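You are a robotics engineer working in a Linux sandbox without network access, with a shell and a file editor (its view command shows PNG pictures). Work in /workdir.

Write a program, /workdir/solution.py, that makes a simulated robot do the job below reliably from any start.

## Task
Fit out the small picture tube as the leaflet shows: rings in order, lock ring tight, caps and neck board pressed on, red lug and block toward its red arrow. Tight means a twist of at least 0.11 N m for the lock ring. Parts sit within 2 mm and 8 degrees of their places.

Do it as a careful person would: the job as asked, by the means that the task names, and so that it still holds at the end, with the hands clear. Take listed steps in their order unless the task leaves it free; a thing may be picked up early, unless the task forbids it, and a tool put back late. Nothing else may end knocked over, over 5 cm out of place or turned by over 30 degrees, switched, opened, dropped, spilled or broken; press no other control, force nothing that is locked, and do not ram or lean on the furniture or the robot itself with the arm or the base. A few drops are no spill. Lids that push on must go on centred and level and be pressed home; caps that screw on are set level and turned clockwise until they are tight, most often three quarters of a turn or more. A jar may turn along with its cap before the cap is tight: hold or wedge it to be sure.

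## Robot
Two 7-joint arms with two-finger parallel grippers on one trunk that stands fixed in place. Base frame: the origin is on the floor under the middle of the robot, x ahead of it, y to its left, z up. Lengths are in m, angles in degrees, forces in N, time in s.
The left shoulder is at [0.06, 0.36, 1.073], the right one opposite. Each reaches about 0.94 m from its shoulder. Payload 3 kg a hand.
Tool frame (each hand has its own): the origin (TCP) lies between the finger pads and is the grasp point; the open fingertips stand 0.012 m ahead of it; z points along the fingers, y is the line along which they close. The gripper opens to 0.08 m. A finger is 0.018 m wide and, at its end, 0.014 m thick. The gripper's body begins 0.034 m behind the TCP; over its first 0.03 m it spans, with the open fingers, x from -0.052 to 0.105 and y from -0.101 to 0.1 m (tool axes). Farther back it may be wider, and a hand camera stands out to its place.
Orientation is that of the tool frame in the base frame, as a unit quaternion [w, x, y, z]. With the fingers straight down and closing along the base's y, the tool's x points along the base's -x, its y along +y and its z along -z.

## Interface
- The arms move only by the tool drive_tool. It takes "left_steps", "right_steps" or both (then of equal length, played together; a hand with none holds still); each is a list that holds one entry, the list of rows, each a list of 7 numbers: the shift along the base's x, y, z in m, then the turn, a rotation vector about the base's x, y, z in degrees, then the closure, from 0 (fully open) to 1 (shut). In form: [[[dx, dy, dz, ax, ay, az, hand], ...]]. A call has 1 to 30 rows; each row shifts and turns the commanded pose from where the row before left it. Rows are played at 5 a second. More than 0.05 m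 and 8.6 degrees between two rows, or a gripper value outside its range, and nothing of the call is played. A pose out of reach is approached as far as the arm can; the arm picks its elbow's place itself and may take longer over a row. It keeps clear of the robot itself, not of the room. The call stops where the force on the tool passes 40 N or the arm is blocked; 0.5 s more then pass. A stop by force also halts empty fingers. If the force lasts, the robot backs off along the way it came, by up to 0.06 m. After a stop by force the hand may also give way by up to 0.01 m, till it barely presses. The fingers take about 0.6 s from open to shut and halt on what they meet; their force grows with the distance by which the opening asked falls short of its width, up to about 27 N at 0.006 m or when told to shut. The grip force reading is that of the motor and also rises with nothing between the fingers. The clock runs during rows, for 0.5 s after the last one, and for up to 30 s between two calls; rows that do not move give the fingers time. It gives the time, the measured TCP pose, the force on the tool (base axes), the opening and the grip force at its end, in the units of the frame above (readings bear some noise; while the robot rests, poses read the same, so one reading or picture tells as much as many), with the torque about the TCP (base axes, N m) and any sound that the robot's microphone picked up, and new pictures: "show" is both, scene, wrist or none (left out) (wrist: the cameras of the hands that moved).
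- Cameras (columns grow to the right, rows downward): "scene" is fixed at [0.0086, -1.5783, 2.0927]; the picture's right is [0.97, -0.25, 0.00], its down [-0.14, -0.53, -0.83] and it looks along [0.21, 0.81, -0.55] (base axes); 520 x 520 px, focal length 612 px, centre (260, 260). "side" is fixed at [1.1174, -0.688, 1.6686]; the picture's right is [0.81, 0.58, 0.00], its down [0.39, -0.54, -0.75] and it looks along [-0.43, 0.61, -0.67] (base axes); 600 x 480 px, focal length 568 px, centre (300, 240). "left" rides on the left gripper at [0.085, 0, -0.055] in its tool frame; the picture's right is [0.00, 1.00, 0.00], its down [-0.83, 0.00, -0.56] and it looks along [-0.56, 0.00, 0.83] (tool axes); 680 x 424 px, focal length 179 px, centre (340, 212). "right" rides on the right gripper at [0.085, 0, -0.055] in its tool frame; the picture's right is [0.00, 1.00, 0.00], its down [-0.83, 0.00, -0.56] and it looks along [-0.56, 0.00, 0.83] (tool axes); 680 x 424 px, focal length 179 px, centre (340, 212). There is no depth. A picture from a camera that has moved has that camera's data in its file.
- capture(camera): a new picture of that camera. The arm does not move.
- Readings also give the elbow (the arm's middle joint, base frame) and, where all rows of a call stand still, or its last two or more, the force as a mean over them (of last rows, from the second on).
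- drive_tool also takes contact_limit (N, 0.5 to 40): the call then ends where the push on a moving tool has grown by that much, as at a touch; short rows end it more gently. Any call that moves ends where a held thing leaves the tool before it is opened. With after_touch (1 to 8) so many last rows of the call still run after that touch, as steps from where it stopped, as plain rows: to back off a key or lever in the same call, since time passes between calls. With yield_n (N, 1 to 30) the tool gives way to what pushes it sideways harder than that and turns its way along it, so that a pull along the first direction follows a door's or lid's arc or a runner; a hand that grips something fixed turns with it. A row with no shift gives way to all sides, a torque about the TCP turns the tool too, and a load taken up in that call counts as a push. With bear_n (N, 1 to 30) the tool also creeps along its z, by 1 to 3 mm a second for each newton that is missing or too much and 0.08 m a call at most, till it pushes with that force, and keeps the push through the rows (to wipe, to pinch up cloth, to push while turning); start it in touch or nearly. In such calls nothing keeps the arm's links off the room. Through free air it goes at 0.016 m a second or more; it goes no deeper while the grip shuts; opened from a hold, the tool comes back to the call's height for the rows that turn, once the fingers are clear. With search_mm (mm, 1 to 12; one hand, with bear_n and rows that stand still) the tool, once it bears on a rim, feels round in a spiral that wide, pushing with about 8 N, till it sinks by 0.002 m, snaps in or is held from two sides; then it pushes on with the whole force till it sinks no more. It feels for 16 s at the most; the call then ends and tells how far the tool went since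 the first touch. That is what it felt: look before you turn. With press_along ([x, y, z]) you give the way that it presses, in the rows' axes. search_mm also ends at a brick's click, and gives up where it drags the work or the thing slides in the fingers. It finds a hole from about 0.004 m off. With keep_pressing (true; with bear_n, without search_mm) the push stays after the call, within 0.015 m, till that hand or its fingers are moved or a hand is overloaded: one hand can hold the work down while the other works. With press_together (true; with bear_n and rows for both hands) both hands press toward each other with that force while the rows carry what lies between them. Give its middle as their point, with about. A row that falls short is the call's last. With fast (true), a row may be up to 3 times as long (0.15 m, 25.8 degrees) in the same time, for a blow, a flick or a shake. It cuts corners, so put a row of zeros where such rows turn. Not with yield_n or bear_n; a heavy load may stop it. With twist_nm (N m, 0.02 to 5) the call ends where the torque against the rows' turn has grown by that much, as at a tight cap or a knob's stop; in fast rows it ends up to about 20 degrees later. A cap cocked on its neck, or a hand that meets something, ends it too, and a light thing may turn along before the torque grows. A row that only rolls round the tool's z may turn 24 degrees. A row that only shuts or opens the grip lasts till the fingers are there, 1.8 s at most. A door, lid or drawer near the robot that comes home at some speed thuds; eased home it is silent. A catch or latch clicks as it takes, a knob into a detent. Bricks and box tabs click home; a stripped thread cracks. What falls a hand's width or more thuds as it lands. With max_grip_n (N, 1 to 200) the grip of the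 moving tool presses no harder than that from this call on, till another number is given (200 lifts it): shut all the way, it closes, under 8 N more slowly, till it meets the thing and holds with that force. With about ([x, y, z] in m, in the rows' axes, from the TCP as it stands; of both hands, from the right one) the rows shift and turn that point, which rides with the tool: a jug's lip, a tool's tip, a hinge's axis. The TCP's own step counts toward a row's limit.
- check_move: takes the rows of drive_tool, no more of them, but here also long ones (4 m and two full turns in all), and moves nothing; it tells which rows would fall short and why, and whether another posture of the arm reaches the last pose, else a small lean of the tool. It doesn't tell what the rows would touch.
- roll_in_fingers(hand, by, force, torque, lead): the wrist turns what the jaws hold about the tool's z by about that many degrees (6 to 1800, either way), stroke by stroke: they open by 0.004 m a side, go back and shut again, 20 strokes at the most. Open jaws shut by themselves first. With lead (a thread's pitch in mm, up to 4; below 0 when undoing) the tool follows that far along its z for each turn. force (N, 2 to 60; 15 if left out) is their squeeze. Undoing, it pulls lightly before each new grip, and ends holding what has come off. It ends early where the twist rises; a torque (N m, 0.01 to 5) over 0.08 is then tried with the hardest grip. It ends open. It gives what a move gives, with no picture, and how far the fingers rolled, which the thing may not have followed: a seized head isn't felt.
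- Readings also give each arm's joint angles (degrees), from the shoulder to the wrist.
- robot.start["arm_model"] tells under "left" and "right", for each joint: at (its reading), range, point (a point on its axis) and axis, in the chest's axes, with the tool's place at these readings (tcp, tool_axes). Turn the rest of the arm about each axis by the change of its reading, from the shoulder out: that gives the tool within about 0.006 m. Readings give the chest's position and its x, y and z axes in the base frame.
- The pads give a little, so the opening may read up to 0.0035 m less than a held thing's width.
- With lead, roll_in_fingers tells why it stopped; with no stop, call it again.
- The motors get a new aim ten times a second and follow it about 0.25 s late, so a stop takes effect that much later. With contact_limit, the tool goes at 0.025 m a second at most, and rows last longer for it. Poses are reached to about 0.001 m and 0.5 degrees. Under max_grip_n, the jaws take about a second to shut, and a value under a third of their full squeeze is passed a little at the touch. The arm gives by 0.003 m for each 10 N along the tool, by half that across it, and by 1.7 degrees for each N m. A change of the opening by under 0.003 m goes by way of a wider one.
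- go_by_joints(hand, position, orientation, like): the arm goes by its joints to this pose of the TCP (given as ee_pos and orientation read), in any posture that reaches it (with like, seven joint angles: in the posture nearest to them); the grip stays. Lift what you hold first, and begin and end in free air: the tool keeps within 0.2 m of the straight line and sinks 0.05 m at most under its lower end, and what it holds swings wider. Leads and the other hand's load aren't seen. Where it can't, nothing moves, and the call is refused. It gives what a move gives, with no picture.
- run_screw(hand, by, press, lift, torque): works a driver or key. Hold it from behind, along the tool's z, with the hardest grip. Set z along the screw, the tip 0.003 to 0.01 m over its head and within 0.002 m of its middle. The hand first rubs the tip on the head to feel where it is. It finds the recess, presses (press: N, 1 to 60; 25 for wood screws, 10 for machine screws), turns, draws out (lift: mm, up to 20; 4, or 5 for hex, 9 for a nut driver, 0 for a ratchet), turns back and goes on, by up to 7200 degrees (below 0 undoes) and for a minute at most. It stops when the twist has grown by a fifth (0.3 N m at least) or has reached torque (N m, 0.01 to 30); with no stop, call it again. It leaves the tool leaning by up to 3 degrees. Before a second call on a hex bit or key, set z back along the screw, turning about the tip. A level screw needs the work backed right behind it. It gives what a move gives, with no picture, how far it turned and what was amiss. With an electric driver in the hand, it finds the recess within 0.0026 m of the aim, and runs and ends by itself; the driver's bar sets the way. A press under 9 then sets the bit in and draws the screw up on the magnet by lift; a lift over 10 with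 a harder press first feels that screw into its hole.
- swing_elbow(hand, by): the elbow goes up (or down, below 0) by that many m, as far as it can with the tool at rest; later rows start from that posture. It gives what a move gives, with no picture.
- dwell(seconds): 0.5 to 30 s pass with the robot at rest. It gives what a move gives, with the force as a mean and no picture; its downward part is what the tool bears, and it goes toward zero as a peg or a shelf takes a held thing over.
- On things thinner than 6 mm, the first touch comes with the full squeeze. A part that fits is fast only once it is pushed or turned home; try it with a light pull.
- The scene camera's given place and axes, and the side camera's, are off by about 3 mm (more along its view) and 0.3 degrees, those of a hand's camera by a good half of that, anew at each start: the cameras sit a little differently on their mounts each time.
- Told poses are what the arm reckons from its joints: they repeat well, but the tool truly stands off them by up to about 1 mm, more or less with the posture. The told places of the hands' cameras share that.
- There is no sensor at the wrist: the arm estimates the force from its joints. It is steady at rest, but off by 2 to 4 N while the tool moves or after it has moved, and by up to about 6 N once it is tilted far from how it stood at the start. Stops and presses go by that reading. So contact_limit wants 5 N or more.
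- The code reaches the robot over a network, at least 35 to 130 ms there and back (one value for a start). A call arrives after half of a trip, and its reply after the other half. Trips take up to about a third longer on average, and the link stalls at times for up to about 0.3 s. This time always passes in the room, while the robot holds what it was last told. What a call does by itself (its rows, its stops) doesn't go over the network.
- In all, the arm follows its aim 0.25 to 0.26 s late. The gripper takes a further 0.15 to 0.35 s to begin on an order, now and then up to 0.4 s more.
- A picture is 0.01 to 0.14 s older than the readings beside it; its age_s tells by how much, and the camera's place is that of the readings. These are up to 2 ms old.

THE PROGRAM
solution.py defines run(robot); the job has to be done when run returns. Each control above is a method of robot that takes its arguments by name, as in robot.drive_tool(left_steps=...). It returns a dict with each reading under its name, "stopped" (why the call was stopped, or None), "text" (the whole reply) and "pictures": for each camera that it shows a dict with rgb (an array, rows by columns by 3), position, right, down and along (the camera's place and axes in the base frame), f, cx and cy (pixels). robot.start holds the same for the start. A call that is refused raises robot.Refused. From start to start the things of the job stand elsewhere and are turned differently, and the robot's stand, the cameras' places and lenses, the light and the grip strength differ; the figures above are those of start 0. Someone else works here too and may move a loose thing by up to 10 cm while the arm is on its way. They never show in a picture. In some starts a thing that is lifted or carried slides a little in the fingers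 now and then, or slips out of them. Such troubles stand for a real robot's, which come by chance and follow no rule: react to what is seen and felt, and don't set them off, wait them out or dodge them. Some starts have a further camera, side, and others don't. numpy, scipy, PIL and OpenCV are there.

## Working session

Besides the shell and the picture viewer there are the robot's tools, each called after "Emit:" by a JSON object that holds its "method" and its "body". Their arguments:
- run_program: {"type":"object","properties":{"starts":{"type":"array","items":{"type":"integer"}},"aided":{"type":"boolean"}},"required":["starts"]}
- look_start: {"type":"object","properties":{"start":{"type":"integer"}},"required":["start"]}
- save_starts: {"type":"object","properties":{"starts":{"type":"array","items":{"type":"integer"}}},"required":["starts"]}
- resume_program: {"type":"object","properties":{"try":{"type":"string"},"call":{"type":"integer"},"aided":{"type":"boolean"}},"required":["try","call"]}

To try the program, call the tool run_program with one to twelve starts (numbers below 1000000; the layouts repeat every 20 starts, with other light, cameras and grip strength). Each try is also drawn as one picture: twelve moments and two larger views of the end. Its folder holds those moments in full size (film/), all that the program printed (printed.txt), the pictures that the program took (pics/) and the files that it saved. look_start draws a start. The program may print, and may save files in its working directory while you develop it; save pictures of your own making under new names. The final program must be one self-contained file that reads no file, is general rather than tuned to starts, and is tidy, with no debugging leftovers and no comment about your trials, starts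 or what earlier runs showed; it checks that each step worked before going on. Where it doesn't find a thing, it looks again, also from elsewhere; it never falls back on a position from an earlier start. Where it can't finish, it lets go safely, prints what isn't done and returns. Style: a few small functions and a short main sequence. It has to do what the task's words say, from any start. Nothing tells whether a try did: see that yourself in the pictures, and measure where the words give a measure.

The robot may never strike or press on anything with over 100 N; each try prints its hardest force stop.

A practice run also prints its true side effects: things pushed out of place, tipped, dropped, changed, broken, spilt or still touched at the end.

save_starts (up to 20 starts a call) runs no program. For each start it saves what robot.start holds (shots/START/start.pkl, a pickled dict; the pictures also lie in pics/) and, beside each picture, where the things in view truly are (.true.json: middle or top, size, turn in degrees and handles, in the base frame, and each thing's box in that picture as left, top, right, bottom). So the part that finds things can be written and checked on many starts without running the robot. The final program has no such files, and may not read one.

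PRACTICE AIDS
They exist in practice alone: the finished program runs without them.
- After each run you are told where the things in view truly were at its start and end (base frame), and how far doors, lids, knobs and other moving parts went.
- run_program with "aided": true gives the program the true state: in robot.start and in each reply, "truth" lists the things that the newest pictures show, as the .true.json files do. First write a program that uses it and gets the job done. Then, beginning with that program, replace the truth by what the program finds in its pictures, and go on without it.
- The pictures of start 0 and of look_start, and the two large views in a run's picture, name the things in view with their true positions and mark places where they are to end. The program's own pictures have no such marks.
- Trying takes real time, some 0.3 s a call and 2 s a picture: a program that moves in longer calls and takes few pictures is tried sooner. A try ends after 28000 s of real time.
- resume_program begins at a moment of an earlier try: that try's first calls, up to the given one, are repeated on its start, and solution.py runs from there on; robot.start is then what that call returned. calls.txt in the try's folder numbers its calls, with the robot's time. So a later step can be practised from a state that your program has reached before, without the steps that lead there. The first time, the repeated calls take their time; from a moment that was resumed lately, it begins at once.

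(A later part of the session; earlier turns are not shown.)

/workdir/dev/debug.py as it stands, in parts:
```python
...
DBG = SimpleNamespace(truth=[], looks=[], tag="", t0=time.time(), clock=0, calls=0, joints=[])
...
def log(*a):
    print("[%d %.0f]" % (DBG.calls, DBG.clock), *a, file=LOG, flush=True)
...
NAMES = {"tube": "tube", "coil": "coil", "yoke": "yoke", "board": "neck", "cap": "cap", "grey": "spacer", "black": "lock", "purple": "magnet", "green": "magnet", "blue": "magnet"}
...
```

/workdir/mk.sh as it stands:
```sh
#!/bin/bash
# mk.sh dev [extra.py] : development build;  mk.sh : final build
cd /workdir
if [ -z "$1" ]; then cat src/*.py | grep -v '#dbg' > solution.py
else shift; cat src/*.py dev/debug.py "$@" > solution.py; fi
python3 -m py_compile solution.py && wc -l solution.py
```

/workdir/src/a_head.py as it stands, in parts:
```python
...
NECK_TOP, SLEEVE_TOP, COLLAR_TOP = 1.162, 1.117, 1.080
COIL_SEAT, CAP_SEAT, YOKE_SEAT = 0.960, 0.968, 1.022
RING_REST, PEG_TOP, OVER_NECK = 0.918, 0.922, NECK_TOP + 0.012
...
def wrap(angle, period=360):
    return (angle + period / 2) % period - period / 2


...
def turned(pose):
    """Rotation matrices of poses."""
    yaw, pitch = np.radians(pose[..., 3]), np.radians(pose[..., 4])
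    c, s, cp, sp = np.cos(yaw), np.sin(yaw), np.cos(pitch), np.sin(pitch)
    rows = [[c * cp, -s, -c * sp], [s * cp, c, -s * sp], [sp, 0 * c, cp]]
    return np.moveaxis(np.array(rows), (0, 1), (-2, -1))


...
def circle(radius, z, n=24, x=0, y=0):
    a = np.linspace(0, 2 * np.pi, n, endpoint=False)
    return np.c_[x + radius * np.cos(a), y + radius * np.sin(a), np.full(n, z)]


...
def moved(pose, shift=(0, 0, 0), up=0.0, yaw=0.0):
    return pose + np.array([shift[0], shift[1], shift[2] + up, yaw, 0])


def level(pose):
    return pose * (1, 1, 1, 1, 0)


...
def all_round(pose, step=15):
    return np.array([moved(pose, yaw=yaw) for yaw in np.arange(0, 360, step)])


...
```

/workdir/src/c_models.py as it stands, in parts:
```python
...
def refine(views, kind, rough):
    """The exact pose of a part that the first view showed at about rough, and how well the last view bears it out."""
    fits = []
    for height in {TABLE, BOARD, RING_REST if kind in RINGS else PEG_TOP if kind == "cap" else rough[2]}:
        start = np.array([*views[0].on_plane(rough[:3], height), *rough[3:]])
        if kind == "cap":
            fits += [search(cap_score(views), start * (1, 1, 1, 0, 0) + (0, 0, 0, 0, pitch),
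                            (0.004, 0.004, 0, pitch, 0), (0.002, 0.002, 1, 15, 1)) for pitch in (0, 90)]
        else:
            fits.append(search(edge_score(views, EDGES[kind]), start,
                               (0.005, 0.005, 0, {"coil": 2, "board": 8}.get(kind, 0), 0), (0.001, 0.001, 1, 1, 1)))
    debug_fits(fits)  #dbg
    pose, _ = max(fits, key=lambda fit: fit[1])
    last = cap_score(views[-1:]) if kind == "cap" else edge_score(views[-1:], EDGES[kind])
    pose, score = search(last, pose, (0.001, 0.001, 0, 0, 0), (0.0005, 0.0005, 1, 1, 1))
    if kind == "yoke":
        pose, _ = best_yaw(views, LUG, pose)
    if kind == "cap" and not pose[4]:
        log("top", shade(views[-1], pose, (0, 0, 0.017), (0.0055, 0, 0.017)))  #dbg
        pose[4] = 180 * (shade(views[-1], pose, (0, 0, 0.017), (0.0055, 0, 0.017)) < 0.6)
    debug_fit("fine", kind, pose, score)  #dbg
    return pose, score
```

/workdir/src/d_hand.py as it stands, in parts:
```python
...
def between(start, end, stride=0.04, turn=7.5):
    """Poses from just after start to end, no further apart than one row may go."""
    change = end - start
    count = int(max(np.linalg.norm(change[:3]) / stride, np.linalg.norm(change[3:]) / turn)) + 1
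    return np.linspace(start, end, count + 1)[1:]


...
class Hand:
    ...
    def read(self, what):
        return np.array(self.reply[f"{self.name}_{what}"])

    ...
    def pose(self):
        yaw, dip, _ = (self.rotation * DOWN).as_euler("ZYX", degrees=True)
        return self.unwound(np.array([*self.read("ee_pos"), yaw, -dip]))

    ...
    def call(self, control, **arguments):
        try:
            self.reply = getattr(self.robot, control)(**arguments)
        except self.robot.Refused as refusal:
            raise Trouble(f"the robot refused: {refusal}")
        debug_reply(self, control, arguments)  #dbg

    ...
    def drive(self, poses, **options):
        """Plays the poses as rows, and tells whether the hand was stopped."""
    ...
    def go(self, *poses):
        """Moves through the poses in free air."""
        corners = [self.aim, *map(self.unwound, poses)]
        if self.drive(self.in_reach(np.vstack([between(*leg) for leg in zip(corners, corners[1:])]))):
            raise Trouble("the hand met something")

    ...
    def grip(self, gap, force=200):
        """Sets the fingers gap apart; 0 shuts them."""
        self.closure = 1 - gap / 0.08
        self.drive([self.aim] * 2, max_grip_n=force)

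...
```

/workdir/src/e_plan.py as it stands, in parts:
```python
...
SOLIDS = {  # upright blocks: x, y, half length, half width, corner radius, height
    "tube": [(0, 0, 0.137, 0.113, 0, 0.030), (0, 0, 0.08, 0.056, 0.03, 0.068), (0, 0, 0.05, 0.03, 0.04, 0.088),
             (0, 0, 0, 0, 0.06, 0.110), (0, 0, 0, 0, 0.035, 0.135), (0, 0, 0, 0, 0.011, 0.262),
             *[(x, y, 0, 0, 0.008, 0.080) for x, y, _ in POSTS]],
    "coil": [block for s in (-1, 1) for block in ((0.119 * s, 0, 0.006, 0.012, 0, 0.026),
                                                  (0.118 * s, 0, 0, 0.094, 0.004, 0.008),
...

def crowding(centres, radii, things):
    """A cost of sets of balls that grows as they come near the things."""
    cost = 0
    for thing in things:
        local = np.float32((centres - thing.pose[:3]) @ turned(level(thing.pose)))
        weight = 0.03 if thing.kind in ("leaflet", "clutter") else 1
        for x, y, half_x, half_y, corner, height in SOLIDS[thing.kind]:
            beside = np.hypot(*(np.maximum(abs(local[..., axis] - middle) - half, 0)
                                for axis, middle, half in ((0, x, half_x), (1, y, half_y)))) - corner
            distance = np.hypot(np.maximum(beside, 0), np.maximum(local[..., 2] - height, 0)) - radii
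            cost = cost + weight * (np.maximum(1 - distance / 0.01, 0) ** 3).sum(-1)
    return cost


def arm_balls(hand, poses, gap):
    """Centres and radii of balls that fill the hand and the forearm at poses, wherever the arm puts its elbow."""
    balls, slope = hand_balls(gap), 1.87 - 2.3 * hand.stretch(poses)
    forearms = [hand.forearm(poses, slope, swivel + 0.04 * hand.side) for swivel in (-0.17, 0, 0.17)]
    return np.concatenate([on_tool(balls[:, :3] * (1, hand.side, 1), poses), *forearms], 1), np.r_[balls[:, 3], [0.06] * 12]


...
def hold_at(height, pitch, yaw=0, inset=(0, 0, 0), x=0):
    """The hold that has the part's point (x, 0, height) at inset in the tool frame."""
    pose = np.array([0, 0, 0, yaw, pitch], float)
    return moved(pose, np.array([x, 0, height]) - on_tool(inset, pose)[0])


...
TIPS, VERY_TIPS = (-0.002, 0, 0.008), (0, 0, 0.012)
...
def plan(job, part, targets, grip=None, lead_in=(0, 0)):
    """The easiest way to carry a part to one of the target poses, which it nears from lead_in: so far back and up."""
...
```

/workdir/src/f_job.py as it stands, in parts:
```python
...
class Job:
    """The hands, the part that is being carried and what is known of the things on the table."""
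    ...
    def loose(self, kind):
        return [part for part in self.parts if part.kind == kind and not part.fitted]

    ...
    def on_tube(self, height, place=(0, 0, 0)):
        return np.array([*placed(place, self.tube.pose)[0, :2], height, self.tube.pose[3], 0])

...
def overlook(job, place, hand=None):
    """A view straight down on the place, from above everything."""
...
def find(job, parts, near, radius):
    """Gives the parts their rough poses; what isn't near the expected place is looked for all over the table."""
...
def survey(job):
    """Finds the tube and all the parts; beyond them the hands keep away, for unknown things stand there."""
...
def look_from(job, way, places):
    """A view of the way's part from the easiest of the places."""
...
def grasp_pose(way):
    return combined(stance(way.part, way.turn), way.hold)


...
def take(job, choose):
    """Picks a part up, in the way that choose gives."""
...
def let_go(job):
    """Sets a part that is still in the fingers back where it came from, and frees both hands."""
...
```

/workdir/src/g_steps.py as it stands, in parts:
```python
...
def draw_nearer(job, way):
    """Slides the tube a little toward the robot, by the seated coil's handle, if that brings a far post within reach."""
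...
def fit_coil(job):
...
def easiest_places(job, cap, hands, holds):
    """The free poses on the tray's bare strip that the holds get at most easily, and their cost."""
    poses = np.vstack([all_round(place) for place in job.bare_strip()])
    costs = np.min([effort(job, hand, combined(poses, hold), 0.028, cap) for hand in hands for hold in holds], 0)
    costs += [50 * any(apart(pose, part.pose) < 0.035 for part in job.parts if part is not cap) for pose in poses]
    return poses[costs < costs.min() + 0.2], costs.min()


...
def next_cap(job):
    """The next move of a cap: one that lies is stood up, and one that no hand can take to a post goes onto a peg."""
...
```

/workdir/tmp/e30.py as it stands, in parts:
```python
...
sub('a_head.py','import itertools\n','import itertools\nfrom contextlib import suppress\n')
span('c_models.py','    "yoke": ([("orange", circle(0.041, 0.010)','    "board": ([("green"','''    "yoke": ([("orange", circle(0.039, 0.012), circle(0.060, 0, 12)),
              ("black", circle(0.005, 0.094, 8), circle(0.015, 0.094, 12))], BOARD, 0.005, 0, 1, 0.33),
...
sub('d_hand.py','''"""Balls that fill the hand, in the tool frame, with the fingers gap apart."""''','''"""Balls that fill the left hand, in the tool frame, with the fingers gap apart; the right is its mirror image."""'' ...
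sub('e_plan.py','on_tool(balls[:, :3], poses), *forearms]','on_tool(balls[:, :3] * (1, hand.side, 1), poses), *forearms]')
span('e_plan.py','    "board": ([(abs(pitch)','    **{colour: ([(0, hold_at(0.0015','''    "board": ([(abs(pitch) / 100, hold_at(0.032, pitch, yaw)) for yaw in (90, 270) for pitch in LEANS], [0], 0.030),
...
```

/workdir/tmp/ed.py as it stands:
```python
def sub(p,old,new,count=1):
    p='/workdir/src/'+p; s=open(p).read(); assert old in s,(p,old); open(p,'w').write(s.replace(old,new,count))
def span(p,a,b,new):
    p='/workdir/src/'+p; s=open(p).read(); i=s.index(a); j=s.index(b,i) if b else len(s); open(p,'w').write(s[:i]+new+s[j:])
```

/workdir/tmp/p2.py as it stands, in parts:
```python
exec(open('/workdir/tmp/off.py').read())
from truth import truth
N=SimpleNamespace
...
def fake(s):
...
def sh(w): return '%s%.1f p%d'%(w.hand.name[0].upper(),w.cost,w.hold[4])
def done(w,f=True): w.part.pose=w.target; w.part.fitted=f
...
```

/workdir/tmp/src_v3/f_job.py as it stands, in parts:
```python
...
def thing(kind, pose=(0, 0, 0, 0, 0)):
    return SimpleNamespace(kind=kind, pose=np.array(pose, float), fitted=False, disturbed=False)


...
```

```bash
cd /workdir; cat > tmp/e32.py <<'EOF'
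import sys; sys.path.insert(0,'/workdir/tmp')
from ed import *
sub('c_models.py','''    pose, _ = max(fits, key=lambda fit: fit[1])
    last''','''    pose, _ = max(fits, key=lambda fit: fit[1] + 0.05 * (fit[0][4] == 90))  # a lying cap's outline is less distinct
    last''')
sub('e_plan.py','weight = 0.03 if thing.kind in ("leaflet", "clutter") else 1','weight = {"leaflet": 0.03, "clutter": 0.2}.get(thing.kind, 1)')
EOF
python3 tmp/e32.py; cat > tmp/p3.py <<'EOF'
exec(open('/workdir/tmp/p2.py').read().split("if __name__")[0])
for s in eval(sys.argv[1]):
    job=fake(s)
    w=plan(job,job.loose('coil')[0],all_round(job.on_tube(COIL_SEAT),180)); out=[]
    w.hand=N(aim=np.zeros(5),drive=lambda *a:0); draw_nearer(job,w)
    wall=[t for t in job.surroundings if t.kind=='clutter']
    for _ in range(14):
        if not job.loose('cap'): break
        w=next_cap(job); g=grasp_pose(w)
        out.append(sh(w)+('peg' if w.target[2]==PEG_TOP else ' %s'%(w.grip[7:]) if w.grip else '')+' y%d c%.1f'%(wrap(g[3]),crowding(*arm_balls(w.hand,g[None],0.03),wall)[0]))
        if w.grip=='cap to tip':
            ps,c=easiest_places(job,w.part,[w.hand],[hold_at(0.0125, 20 if w.hold[4] < 0 else -45, inset=TIPS)]); w.target=ps[0]; out[-1]+=' (%.1f)'%c
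        done(w,w.target[2]==CAP_SEAT)
        if w.grip=='cap to move': w.part.pose[4]=90
    print(s,'wall %.3f'%(wall[0].pose[1]-job.tray.pose[1]),' | '.join(out),flush=True)
EOF
(python3 tmp/p3.py "range(0,10)" > tmp/p2a.txt 2>&1 & python3 tmp/p3.py "range(10,20)" > tmp/p2b.txt 2>&1; wait); cat tmp/p2a.txt tmp/p2b.txt; ls dev
```

```text
0 wall -0.266 R0.2 p-30 y165 c0.0 | L0.4 p-30 y-180 c0.0 | R1.0 p26 y-90 c0.1 | R1.7 p-37 y120 c0.0
1 wall -0.278 R1.0 p0 move y79 c0.2 | L0.4 p-45 tip y-180 c0.0 (0.1) | L0.8 p-37 y165 c0.0 | R0.9 p-44 y120 c0.3 | L1.1 p26 y15 c0.0 | R1.8 p26 y-90 c0.2
2 wall -0.258 L0.2 p-30 y150 c0.0 | L0.3 p-44 y135 c0.0 | L0.8 p-15 y-120 c0.0 | R2.2 p-44 y60 c1.8
3 wall -0.263 L0.3 p-30 y165 c0.0 | R0.3 p-44 y90 c0.0 | L0.5 p15 y15 c0.0 | L0.8 p26 y-75 c0.0
4 wall -0.275 R0.9 p-44 y105 c0.0 | L1.0 p26 y-75 c0.0 | L1.8 p-37 y150 c0.0 | R2.0 p26 y-90 c0.2
5 wall -0.258 L0.8 p-15 y-135 c0.0 | L0.9 p15 y-15 c0.0 | R1.0 p-37 y135 c0.0 | L1.1 p26 y-75 c0.0
6 wall -0.267 L0.3 p-15 y150 c0.0 | R0.4 p-37 y90 c0.0 | R0.6 p-30 y45 c0.0 | L1.1 p26 y-75 c0.0
7 wall -0.258 R0.6 p-20 move y171 c0.0 | L0.8 p20 tip y30 c0.0 (0.1) | L12.5 p-40 move y171 c10.8 | L1.1 p20 tip y45 c0.0 (0.1) | L0.3 p-15 y-150 c0.0 | L0.3 p-30 y165 c0.0 | R0.9 p-30 y120 c0.0 | L1.2 p-15 y-120 c0.0
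8 wall -0.261 L0.3 p-30 y150 c0.0 | L0.3 p-15 y165 c0.0 | R0.3 p-37 y90 c0.0 | R0.3 p-30 y135 c0.0
9 wall -0.267 L0.5 p-30 y165 c0.0 | L0.6 p-37 y135 c0.0 | R1.4 p-44 y120 c1.1 | L4.4 p-44 y120 c2.8
10 wall -0.267 L0.2 p-30 y150 c0.0 | L0.2 p-30 y165 c0.0 | L0.9 p26 y-75 c0.0 | L1.0 p26 y-75 c0.0
11 wall -0.287 L0.3 p-30 y150 c0.0 | R0.4 p-30 y45 c0.0 | R1.1 p-44 y120 c0.6 | R1.4 p26 y-90 c0.2
12 wall -0.261 R0.3 p-44 y120 c0.0 | L0.3 p-15 y150 c0.0 | R1.3 p-44 y120 c0.9 | L1.8 p26 y-45 c0.0
13 wall -0.258 R0.6 p-20 move y171 c0.0 | L0.9 p20 tip y30 c0.0 (0.1) | L27.0 p-40 move y171 c3.5 | R0.3 p-45 tip y15 c0.0 (0.0) | R0.2 p-30 y105 c0.0 | L0.2 p-30 y150 c0.0 | L0.5 p-15 y-180 c0.0 | R0.8 p-15 y60 c0.0
14 wall -0.258 L0.2 p-30 y165 c0.0 | L0.2 p-30 y150 c0.0 | R0.2 p-37 y45 c0.0 | L0.3 p-15 y150 c0.0
15 wall -0.258 R0.9 p15 y90 c0.0 | R1.0 p-30 y120 c0.0 | R1.1 p-44 y120 c0.4 | L3.2 p-44 y135 c0.2
16 wall -0.265 R7.1 p-20 move y81 c2.8 | R0.2 p-45 tip y165 c0.0 (0.0) | R0.5 p-44 y90 c0.0 | L0.6 p-30 y135 c0.0 | R1.5 p26 y-90 c0.1 | R4.1 p-44 y120 c0.7
17 wall -0.260 R3.2 p-20 move y79 c1.8 | L0.4 p-45 tip y-150 c0.1 (0.1) | R57.2 p0 move y-101 c42.1 | L0.3 p-45 tip y165 c0.0 (0.1) | R0.2 p-30 y120 c0.0 | L0.3 p-30 y165 c0.0 | L0.6 p0 y-75 c0.0 | L1.3 p26 y-15 c0.0
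18 wall -0.258 L0.2 p-30 y165 c0.0 | R0.4 p-37 y75 c0.0 | L0.8 p26 y-75 c0.0 | L0.9 p-15 y-135 c0.0
19 wall -0.273 R0.4 p-37 y120 c0.0 | L0.5 p-30 y165 c0.0 | R0.5 p-30 y165 c0.0 | R1.1 p26 y-90 c0.1
base.py
debug.py
drop.py
e1.py
e10.py
e2.py
e3.py
e4.py
e5.py
e6.py
e7.py
e8.py
e9.py
m1.py
m2.py
t1.py
```

```bash
cd /workdir; cat > tmp/e33.py <<'EOF'
import sys; sys.path.insert(0,'/workdir/tmp')
from ed import *
span('e_plan.py','def crowding(','def arm_balls(','''def crowding(centres, radii, things):
    """A cost of sets of balls that grows as they come near the things, and more slowly where those are only suspected."""
    total = 0
    for thing in things:
        local, cost = np.float32((centres - thing.pose[:3]) @ turned(level(thing.pose))), 0
        for x, y, half_x, half_y, corner, height in SOLIDS[thing.kind]:
            beside = np.hypot(*(np.maximum(abs(local[..., axis] - middle) - half, 0)
                                for axis, middle, half in ((0, x, half_x), (1, y, half_y)))) - corner
            distance = np.hypot(np.maximum(beside, 0), np.maximum(local[..., 2] - height, 0)) - radii
            cost = cost + (np.maximum(1 - distance / 0.01, 0) ** 3).sum(-1)
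        total = total + (0.45 * np.sqrt(cost) if thing.kind == "clutter" else 0.03 * cost if thing.kind == "leaflet" else cost)
    return total


''')
EOF
python3 tmp/e33.py; (python3 tmp/p3.py "range(0,10)" > tmp/p2a.txt 2>&1 & python3 tmp/p3.py "range(10,20)" > tmp/p2b.txt 2>&1; wait); cat tmp/p2a.txt tmp/p2b.txt; cat dev/drop.py
```

```text
0 wall -0.266 R0.3 p-30 y165 c0.0 | L0.4 p-30 y-165 c0.0 | R1.2 p26 y-90 c0.4 | R1.7 p-37 y120 c0.0
1 wall -0.278 R1.3 p0 move y79 c0.4 | L0.4 p-45 tip y-180 c0.0 (0.1) | L0.8 p-37 y165 c0.0 | L1.1 p26 y15 c0.0 | R1.1 p-44 y120 c0.6 | R2.0 p-44 y120 c1.7
2 wall -0.258 L0.2 p-30 y150 c0.0 | L0.4 p-44 y120 c0.0 | L0.8 p-15 y-120 c0.0 | R1.7 p-44 y60 c1.4
3 wall -0.263 L0.3 p-30 y165 c0.0 | R0.4 p-44 y90 c0.1 | L0.5 p15 y15 c0.0 | L1.0 p26 y-75 c0.0
4 wall -0.275 R0.9 p-44 y105 c0.0 | L1.0 p26 y-75 c0.0 | L1.8 p-37 y150 c0.0 | R2.0 p-44 y120 c1.7
5 wall -0.258 L0.8 p-15 y-135 c0.0 | L0.9 p15 y-15 c0.0 | R1.0 p-37 y135 c0.0 | L1.1 p26 y-75 c0.0
6 wall -0.267 L0.3 p-30 y150 c0.0 | R0.3 p-37 y90 c0.0 | R0.6 p-44 y90 c0.0 | L1.3 p26 y-90 c0.0
7 wall -0.258 R0.6 p-20 move y171 c0.0 | L0.8 p20 tip y30 c0.0 (0.1) | L4.4 p-40 move y171 c3.4 | L0.8 p20 tip y30 c0.0 (0.1) | L0.3 p-15 y-150 c0.0 | L0.3 p-30 y165 c0.0 | R0.9 p-30 y45 c0.0 | L1.2 p-15 y-120 c0.0
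8 wall -0.261 L0.3 p-30 y150 c0.0 | L0.3 p-15 y165 c0.0 | R0.3 p-44 y75 c0.0 | R0.3 p-30 y135 c0.0
9 wall -0.267 L0.5 p-30 y165 c0.0 | L0.7 p-37 y135 c0.1 | R1.4 p-44 y120 c1.0 | L3.2 p-44 y120 c1.7
10 wall -0.267 L0.2 p-30 y150 c0.0 | L0.2 p-30 y165 c0.0 | L0.9 p26 y-75 c0.0 | L1.1 p26 y-75 c0.0
11 wall -0.287 L0.3 p-30 y150 c0.0 | R0.5 p-30 y45 c0.1 | R1.3 p-44 y120 c0.8 | R1.6 p26 y-90 c0.4
12 wall -0.261 L0.3 p-15 y150 c0.0 | R0.4 p-44 y90 c0.0 | R1.3 p-44 y120 c1.0 | L1.8 p26 y-45 c0.0
13 wall -0.258 R0.6 p-20 move y171 c0.0 | L0.9 p20 tip y30 c0.0 (0.1) | R8.2 p-20 move y-9 c6.4 | R0.7 p20 tip y-45 c0.0 (0.0) | R0.2 p-30 y105 c0.0 | L0.2 p-30 y150 c0.0 | L0.5 p-15 y-180 c0.0 | R0.8 p-15 y60 c0.0
14 wall -0.258 L0.2 p-30 y165 c0.0 | L0.2 p-30 y150 c0.0 | L0.3 p-15 y150 c0.0 | R0.3 p-44 y90 c0.0
15 wall -0.258 R0.4 p-44 y120 c0.0 | R1.0 p-30 y120 c0.0 | R1.1 p-44 y90 c0.6 | L3.8 p-30 y-105 c0.0
16 wall -0.265 R4.8 p-20 move y81 c1.7 | R0.4 p-45 tip y165 c0.1 (0.0) | L0.6 p-30 y135 c0.0 | R0.6 p-44 y90 c0.1 | R1.7 p26 y-90 c0.2 | R4.2 p-44 y120 c0.9
17 wall -0.260 R2.6 p-20 move y79 c2.0 | L0.8 p20 tip y30 c0.0 (0.1) | R8.3 p-20 move y-11 c7.6 | R0.9 p20 tip y-60 c0.0 (0.0) | R0.2 p-30 y120 c0.0 | L0.3 p-30 y165 c0.0 | L0.6 p0 y-75 c0.0 | L1.3 p26 y-15 c0.0
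18 wall -0.258 L0.2 p-30 y165 c0.0 | R0.4 p-44 y75 c0.0 | L0.8 p26 y-75 c0.0 | L0.9 p-15 y-135 c0.0
19 wall -0.273 R0.4 p-37 y90 c0.0 | L0.5 p-30 y165 c0.0 | R0.5 p-30 y150 c0.0 | R1.3 p26 y-90 c0.3

RNG = np.random.default_rng()
_carry = carry
def carry(way, pose):
    if DBG.drop and way.grip is None:
        DBG.drop = False
        hand = way.hand
        up = RNG.uniform(0.03, 0.12) if RNG.random() < 0.7 else 0.22
        hand.go(moved(hand.aim, up=up - 0.02))
        hand.closure = 1 - (way.width + 0.006) / 0.08
        hand.drive(between(hand.aim, moved(hand.aim, RNG.uniform(-0.01, 0.01, 3), up=0.03), 0.01))
        hand.call("dwell", seconds=1.5)
        log("DROPPED from", up + 0.025, way.part.pose, [(t["centre"], t["tilt"]) for t in (hand.look(), DBG.truth)[1] if NAMES[way.part.kind] in t["name"] and (way.part.kind not in RINGS or t["tilt"] or abs(t["centre"][2] - 0.921) > 0.0025)])
        raise Trouble("dropped on purpose")
    _carry(way, pose)

def armed(step):
    def go(job):
        if not job.troubles: DBG.drop = True
        step(job)
    return go

def ring_test(k):
    def go(job):
        ring = [p for p in job.parts if p.kind in RINGS][k]
        job.loose = lambda kind: [ring]
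        way = take_ring(job, ring.kind, 1.103)
        if DBG.drop: carry(way, None)
        way.hand.look()
        way.target = way.part.pose
        set_down(job, grasp_pose(way))
        ring.disturbed = False
    return go

def board_test(job):
    way = take(job, lambda: plan(job, job.loose("board")[0], job.on_tube(NECK_TOP)[None]))
    if DBG.drop: carry(way, None)
    way.target = way.part.pose
    set_down(job, grasp_pose(way))

def attempt2(job, name, step, n=3):
    for job.troubles in range(n):
        log("=====", name); DBG.tag = name
        try:
            if job.troubles: start_afresh(job)
            step(job); log("OK", name)
            return True
        except Trouble as trouble:
            log("TROUBLE", name, trouble)
    log("FAILED", name)
    try: let_go(job)
    except Trouble: pass

def run(robot):
    job = DBG.job = Job(robot); DBG.drop = False
    attempt2(job, "survey", survey)
    if job.tube.pose[0] > 0.68:
        for k in range(9): attempt2(job, "ring %d" % k, armed(ring_test(k)))
    else:
        for name, step in [("coil", fit_coil)] + [("cap", fit_cap)] * 3 + [("yoke", fit_yoke), ("board", board_test)]:
            attempt2(job, name, armed(step))
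    let_go(job)
```

```bash
cd /workdir; sed -i 's/0.45 \* np.sqrt(cost) if thing.kind == "clutter"/0.6 * np.sqrt(cost) if thing.kind == "clutter"/' src/e_plan.py; cat > dev/drop2.py <<'EOF'

RNG = np.random.default_rng()
def truth_of(kind):
    return [t for t in DBG.truth if NAMES[kind] in t["name"]]

def drop_test(job, kind, choose, tries):
    for n in range(tries):
        way = take(job, choose)
        hand = way.hand
        top = moved(hand.aim, up=RNG.uniform(0.12, 0.22)) + (0, 0, 0, 0, RNG.uniform(-14, 14))
        hand.go(top)
        hand.closure = 1 - (way.width + 0.004) / 0.08
        hand.drive(between(hand.aim, moved(hand.aim, RNG.uniform(-0.025, 0.025, 3), up=0.03), 0.012))
        hand.call("dwell", seconds=2.5)
        job.way = None
        overlook(job, way.part.pose)
        t = truth_of(kind)
        log("DROPPED", kind, top - grasp_pose(way), way.part.pose, t)
        if not t: return
        t = t[0]
        if t["tilt"] > 3:
            c = np.array(t["centre"]); DBG.tag = "fallen " + kind
            way.part.pose[:2] = c[:2]
            for shift in ((-0.04, 0), (-0.12, 0.1), (0, -0.12)):
                overlook(job, c[:2] + shift)
            for place in circle(0.06, c[2] + 0.2, 4, *c[:2]):
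                look_from(job, way, [place])
            return
        find(job, [way.part], way.part.pose, 0.15)

def run(robot):
    job = DBG.job = Job(robot)
    survey(job)
    fit_coil(job)
    for kind, choose in (("board", lambda: plan(job, job.loose("board")[0], job.on_tube(NECK_TOP)[None])),
                         ("yoke", lambda: plan(job, job.loose("yoke")[0], job.on_tube(YOKE_SEAT)[None]))):
        DBG.tag = kind
        try: drop_test(job, kind, choose, 3)
        except Trouble as trouble: log("TROUBLE", trouble); let_go(job)
    let_go(job)
EOF
./mk.sh dev dev/drop2.py
```

```text
1536 solution.py
```

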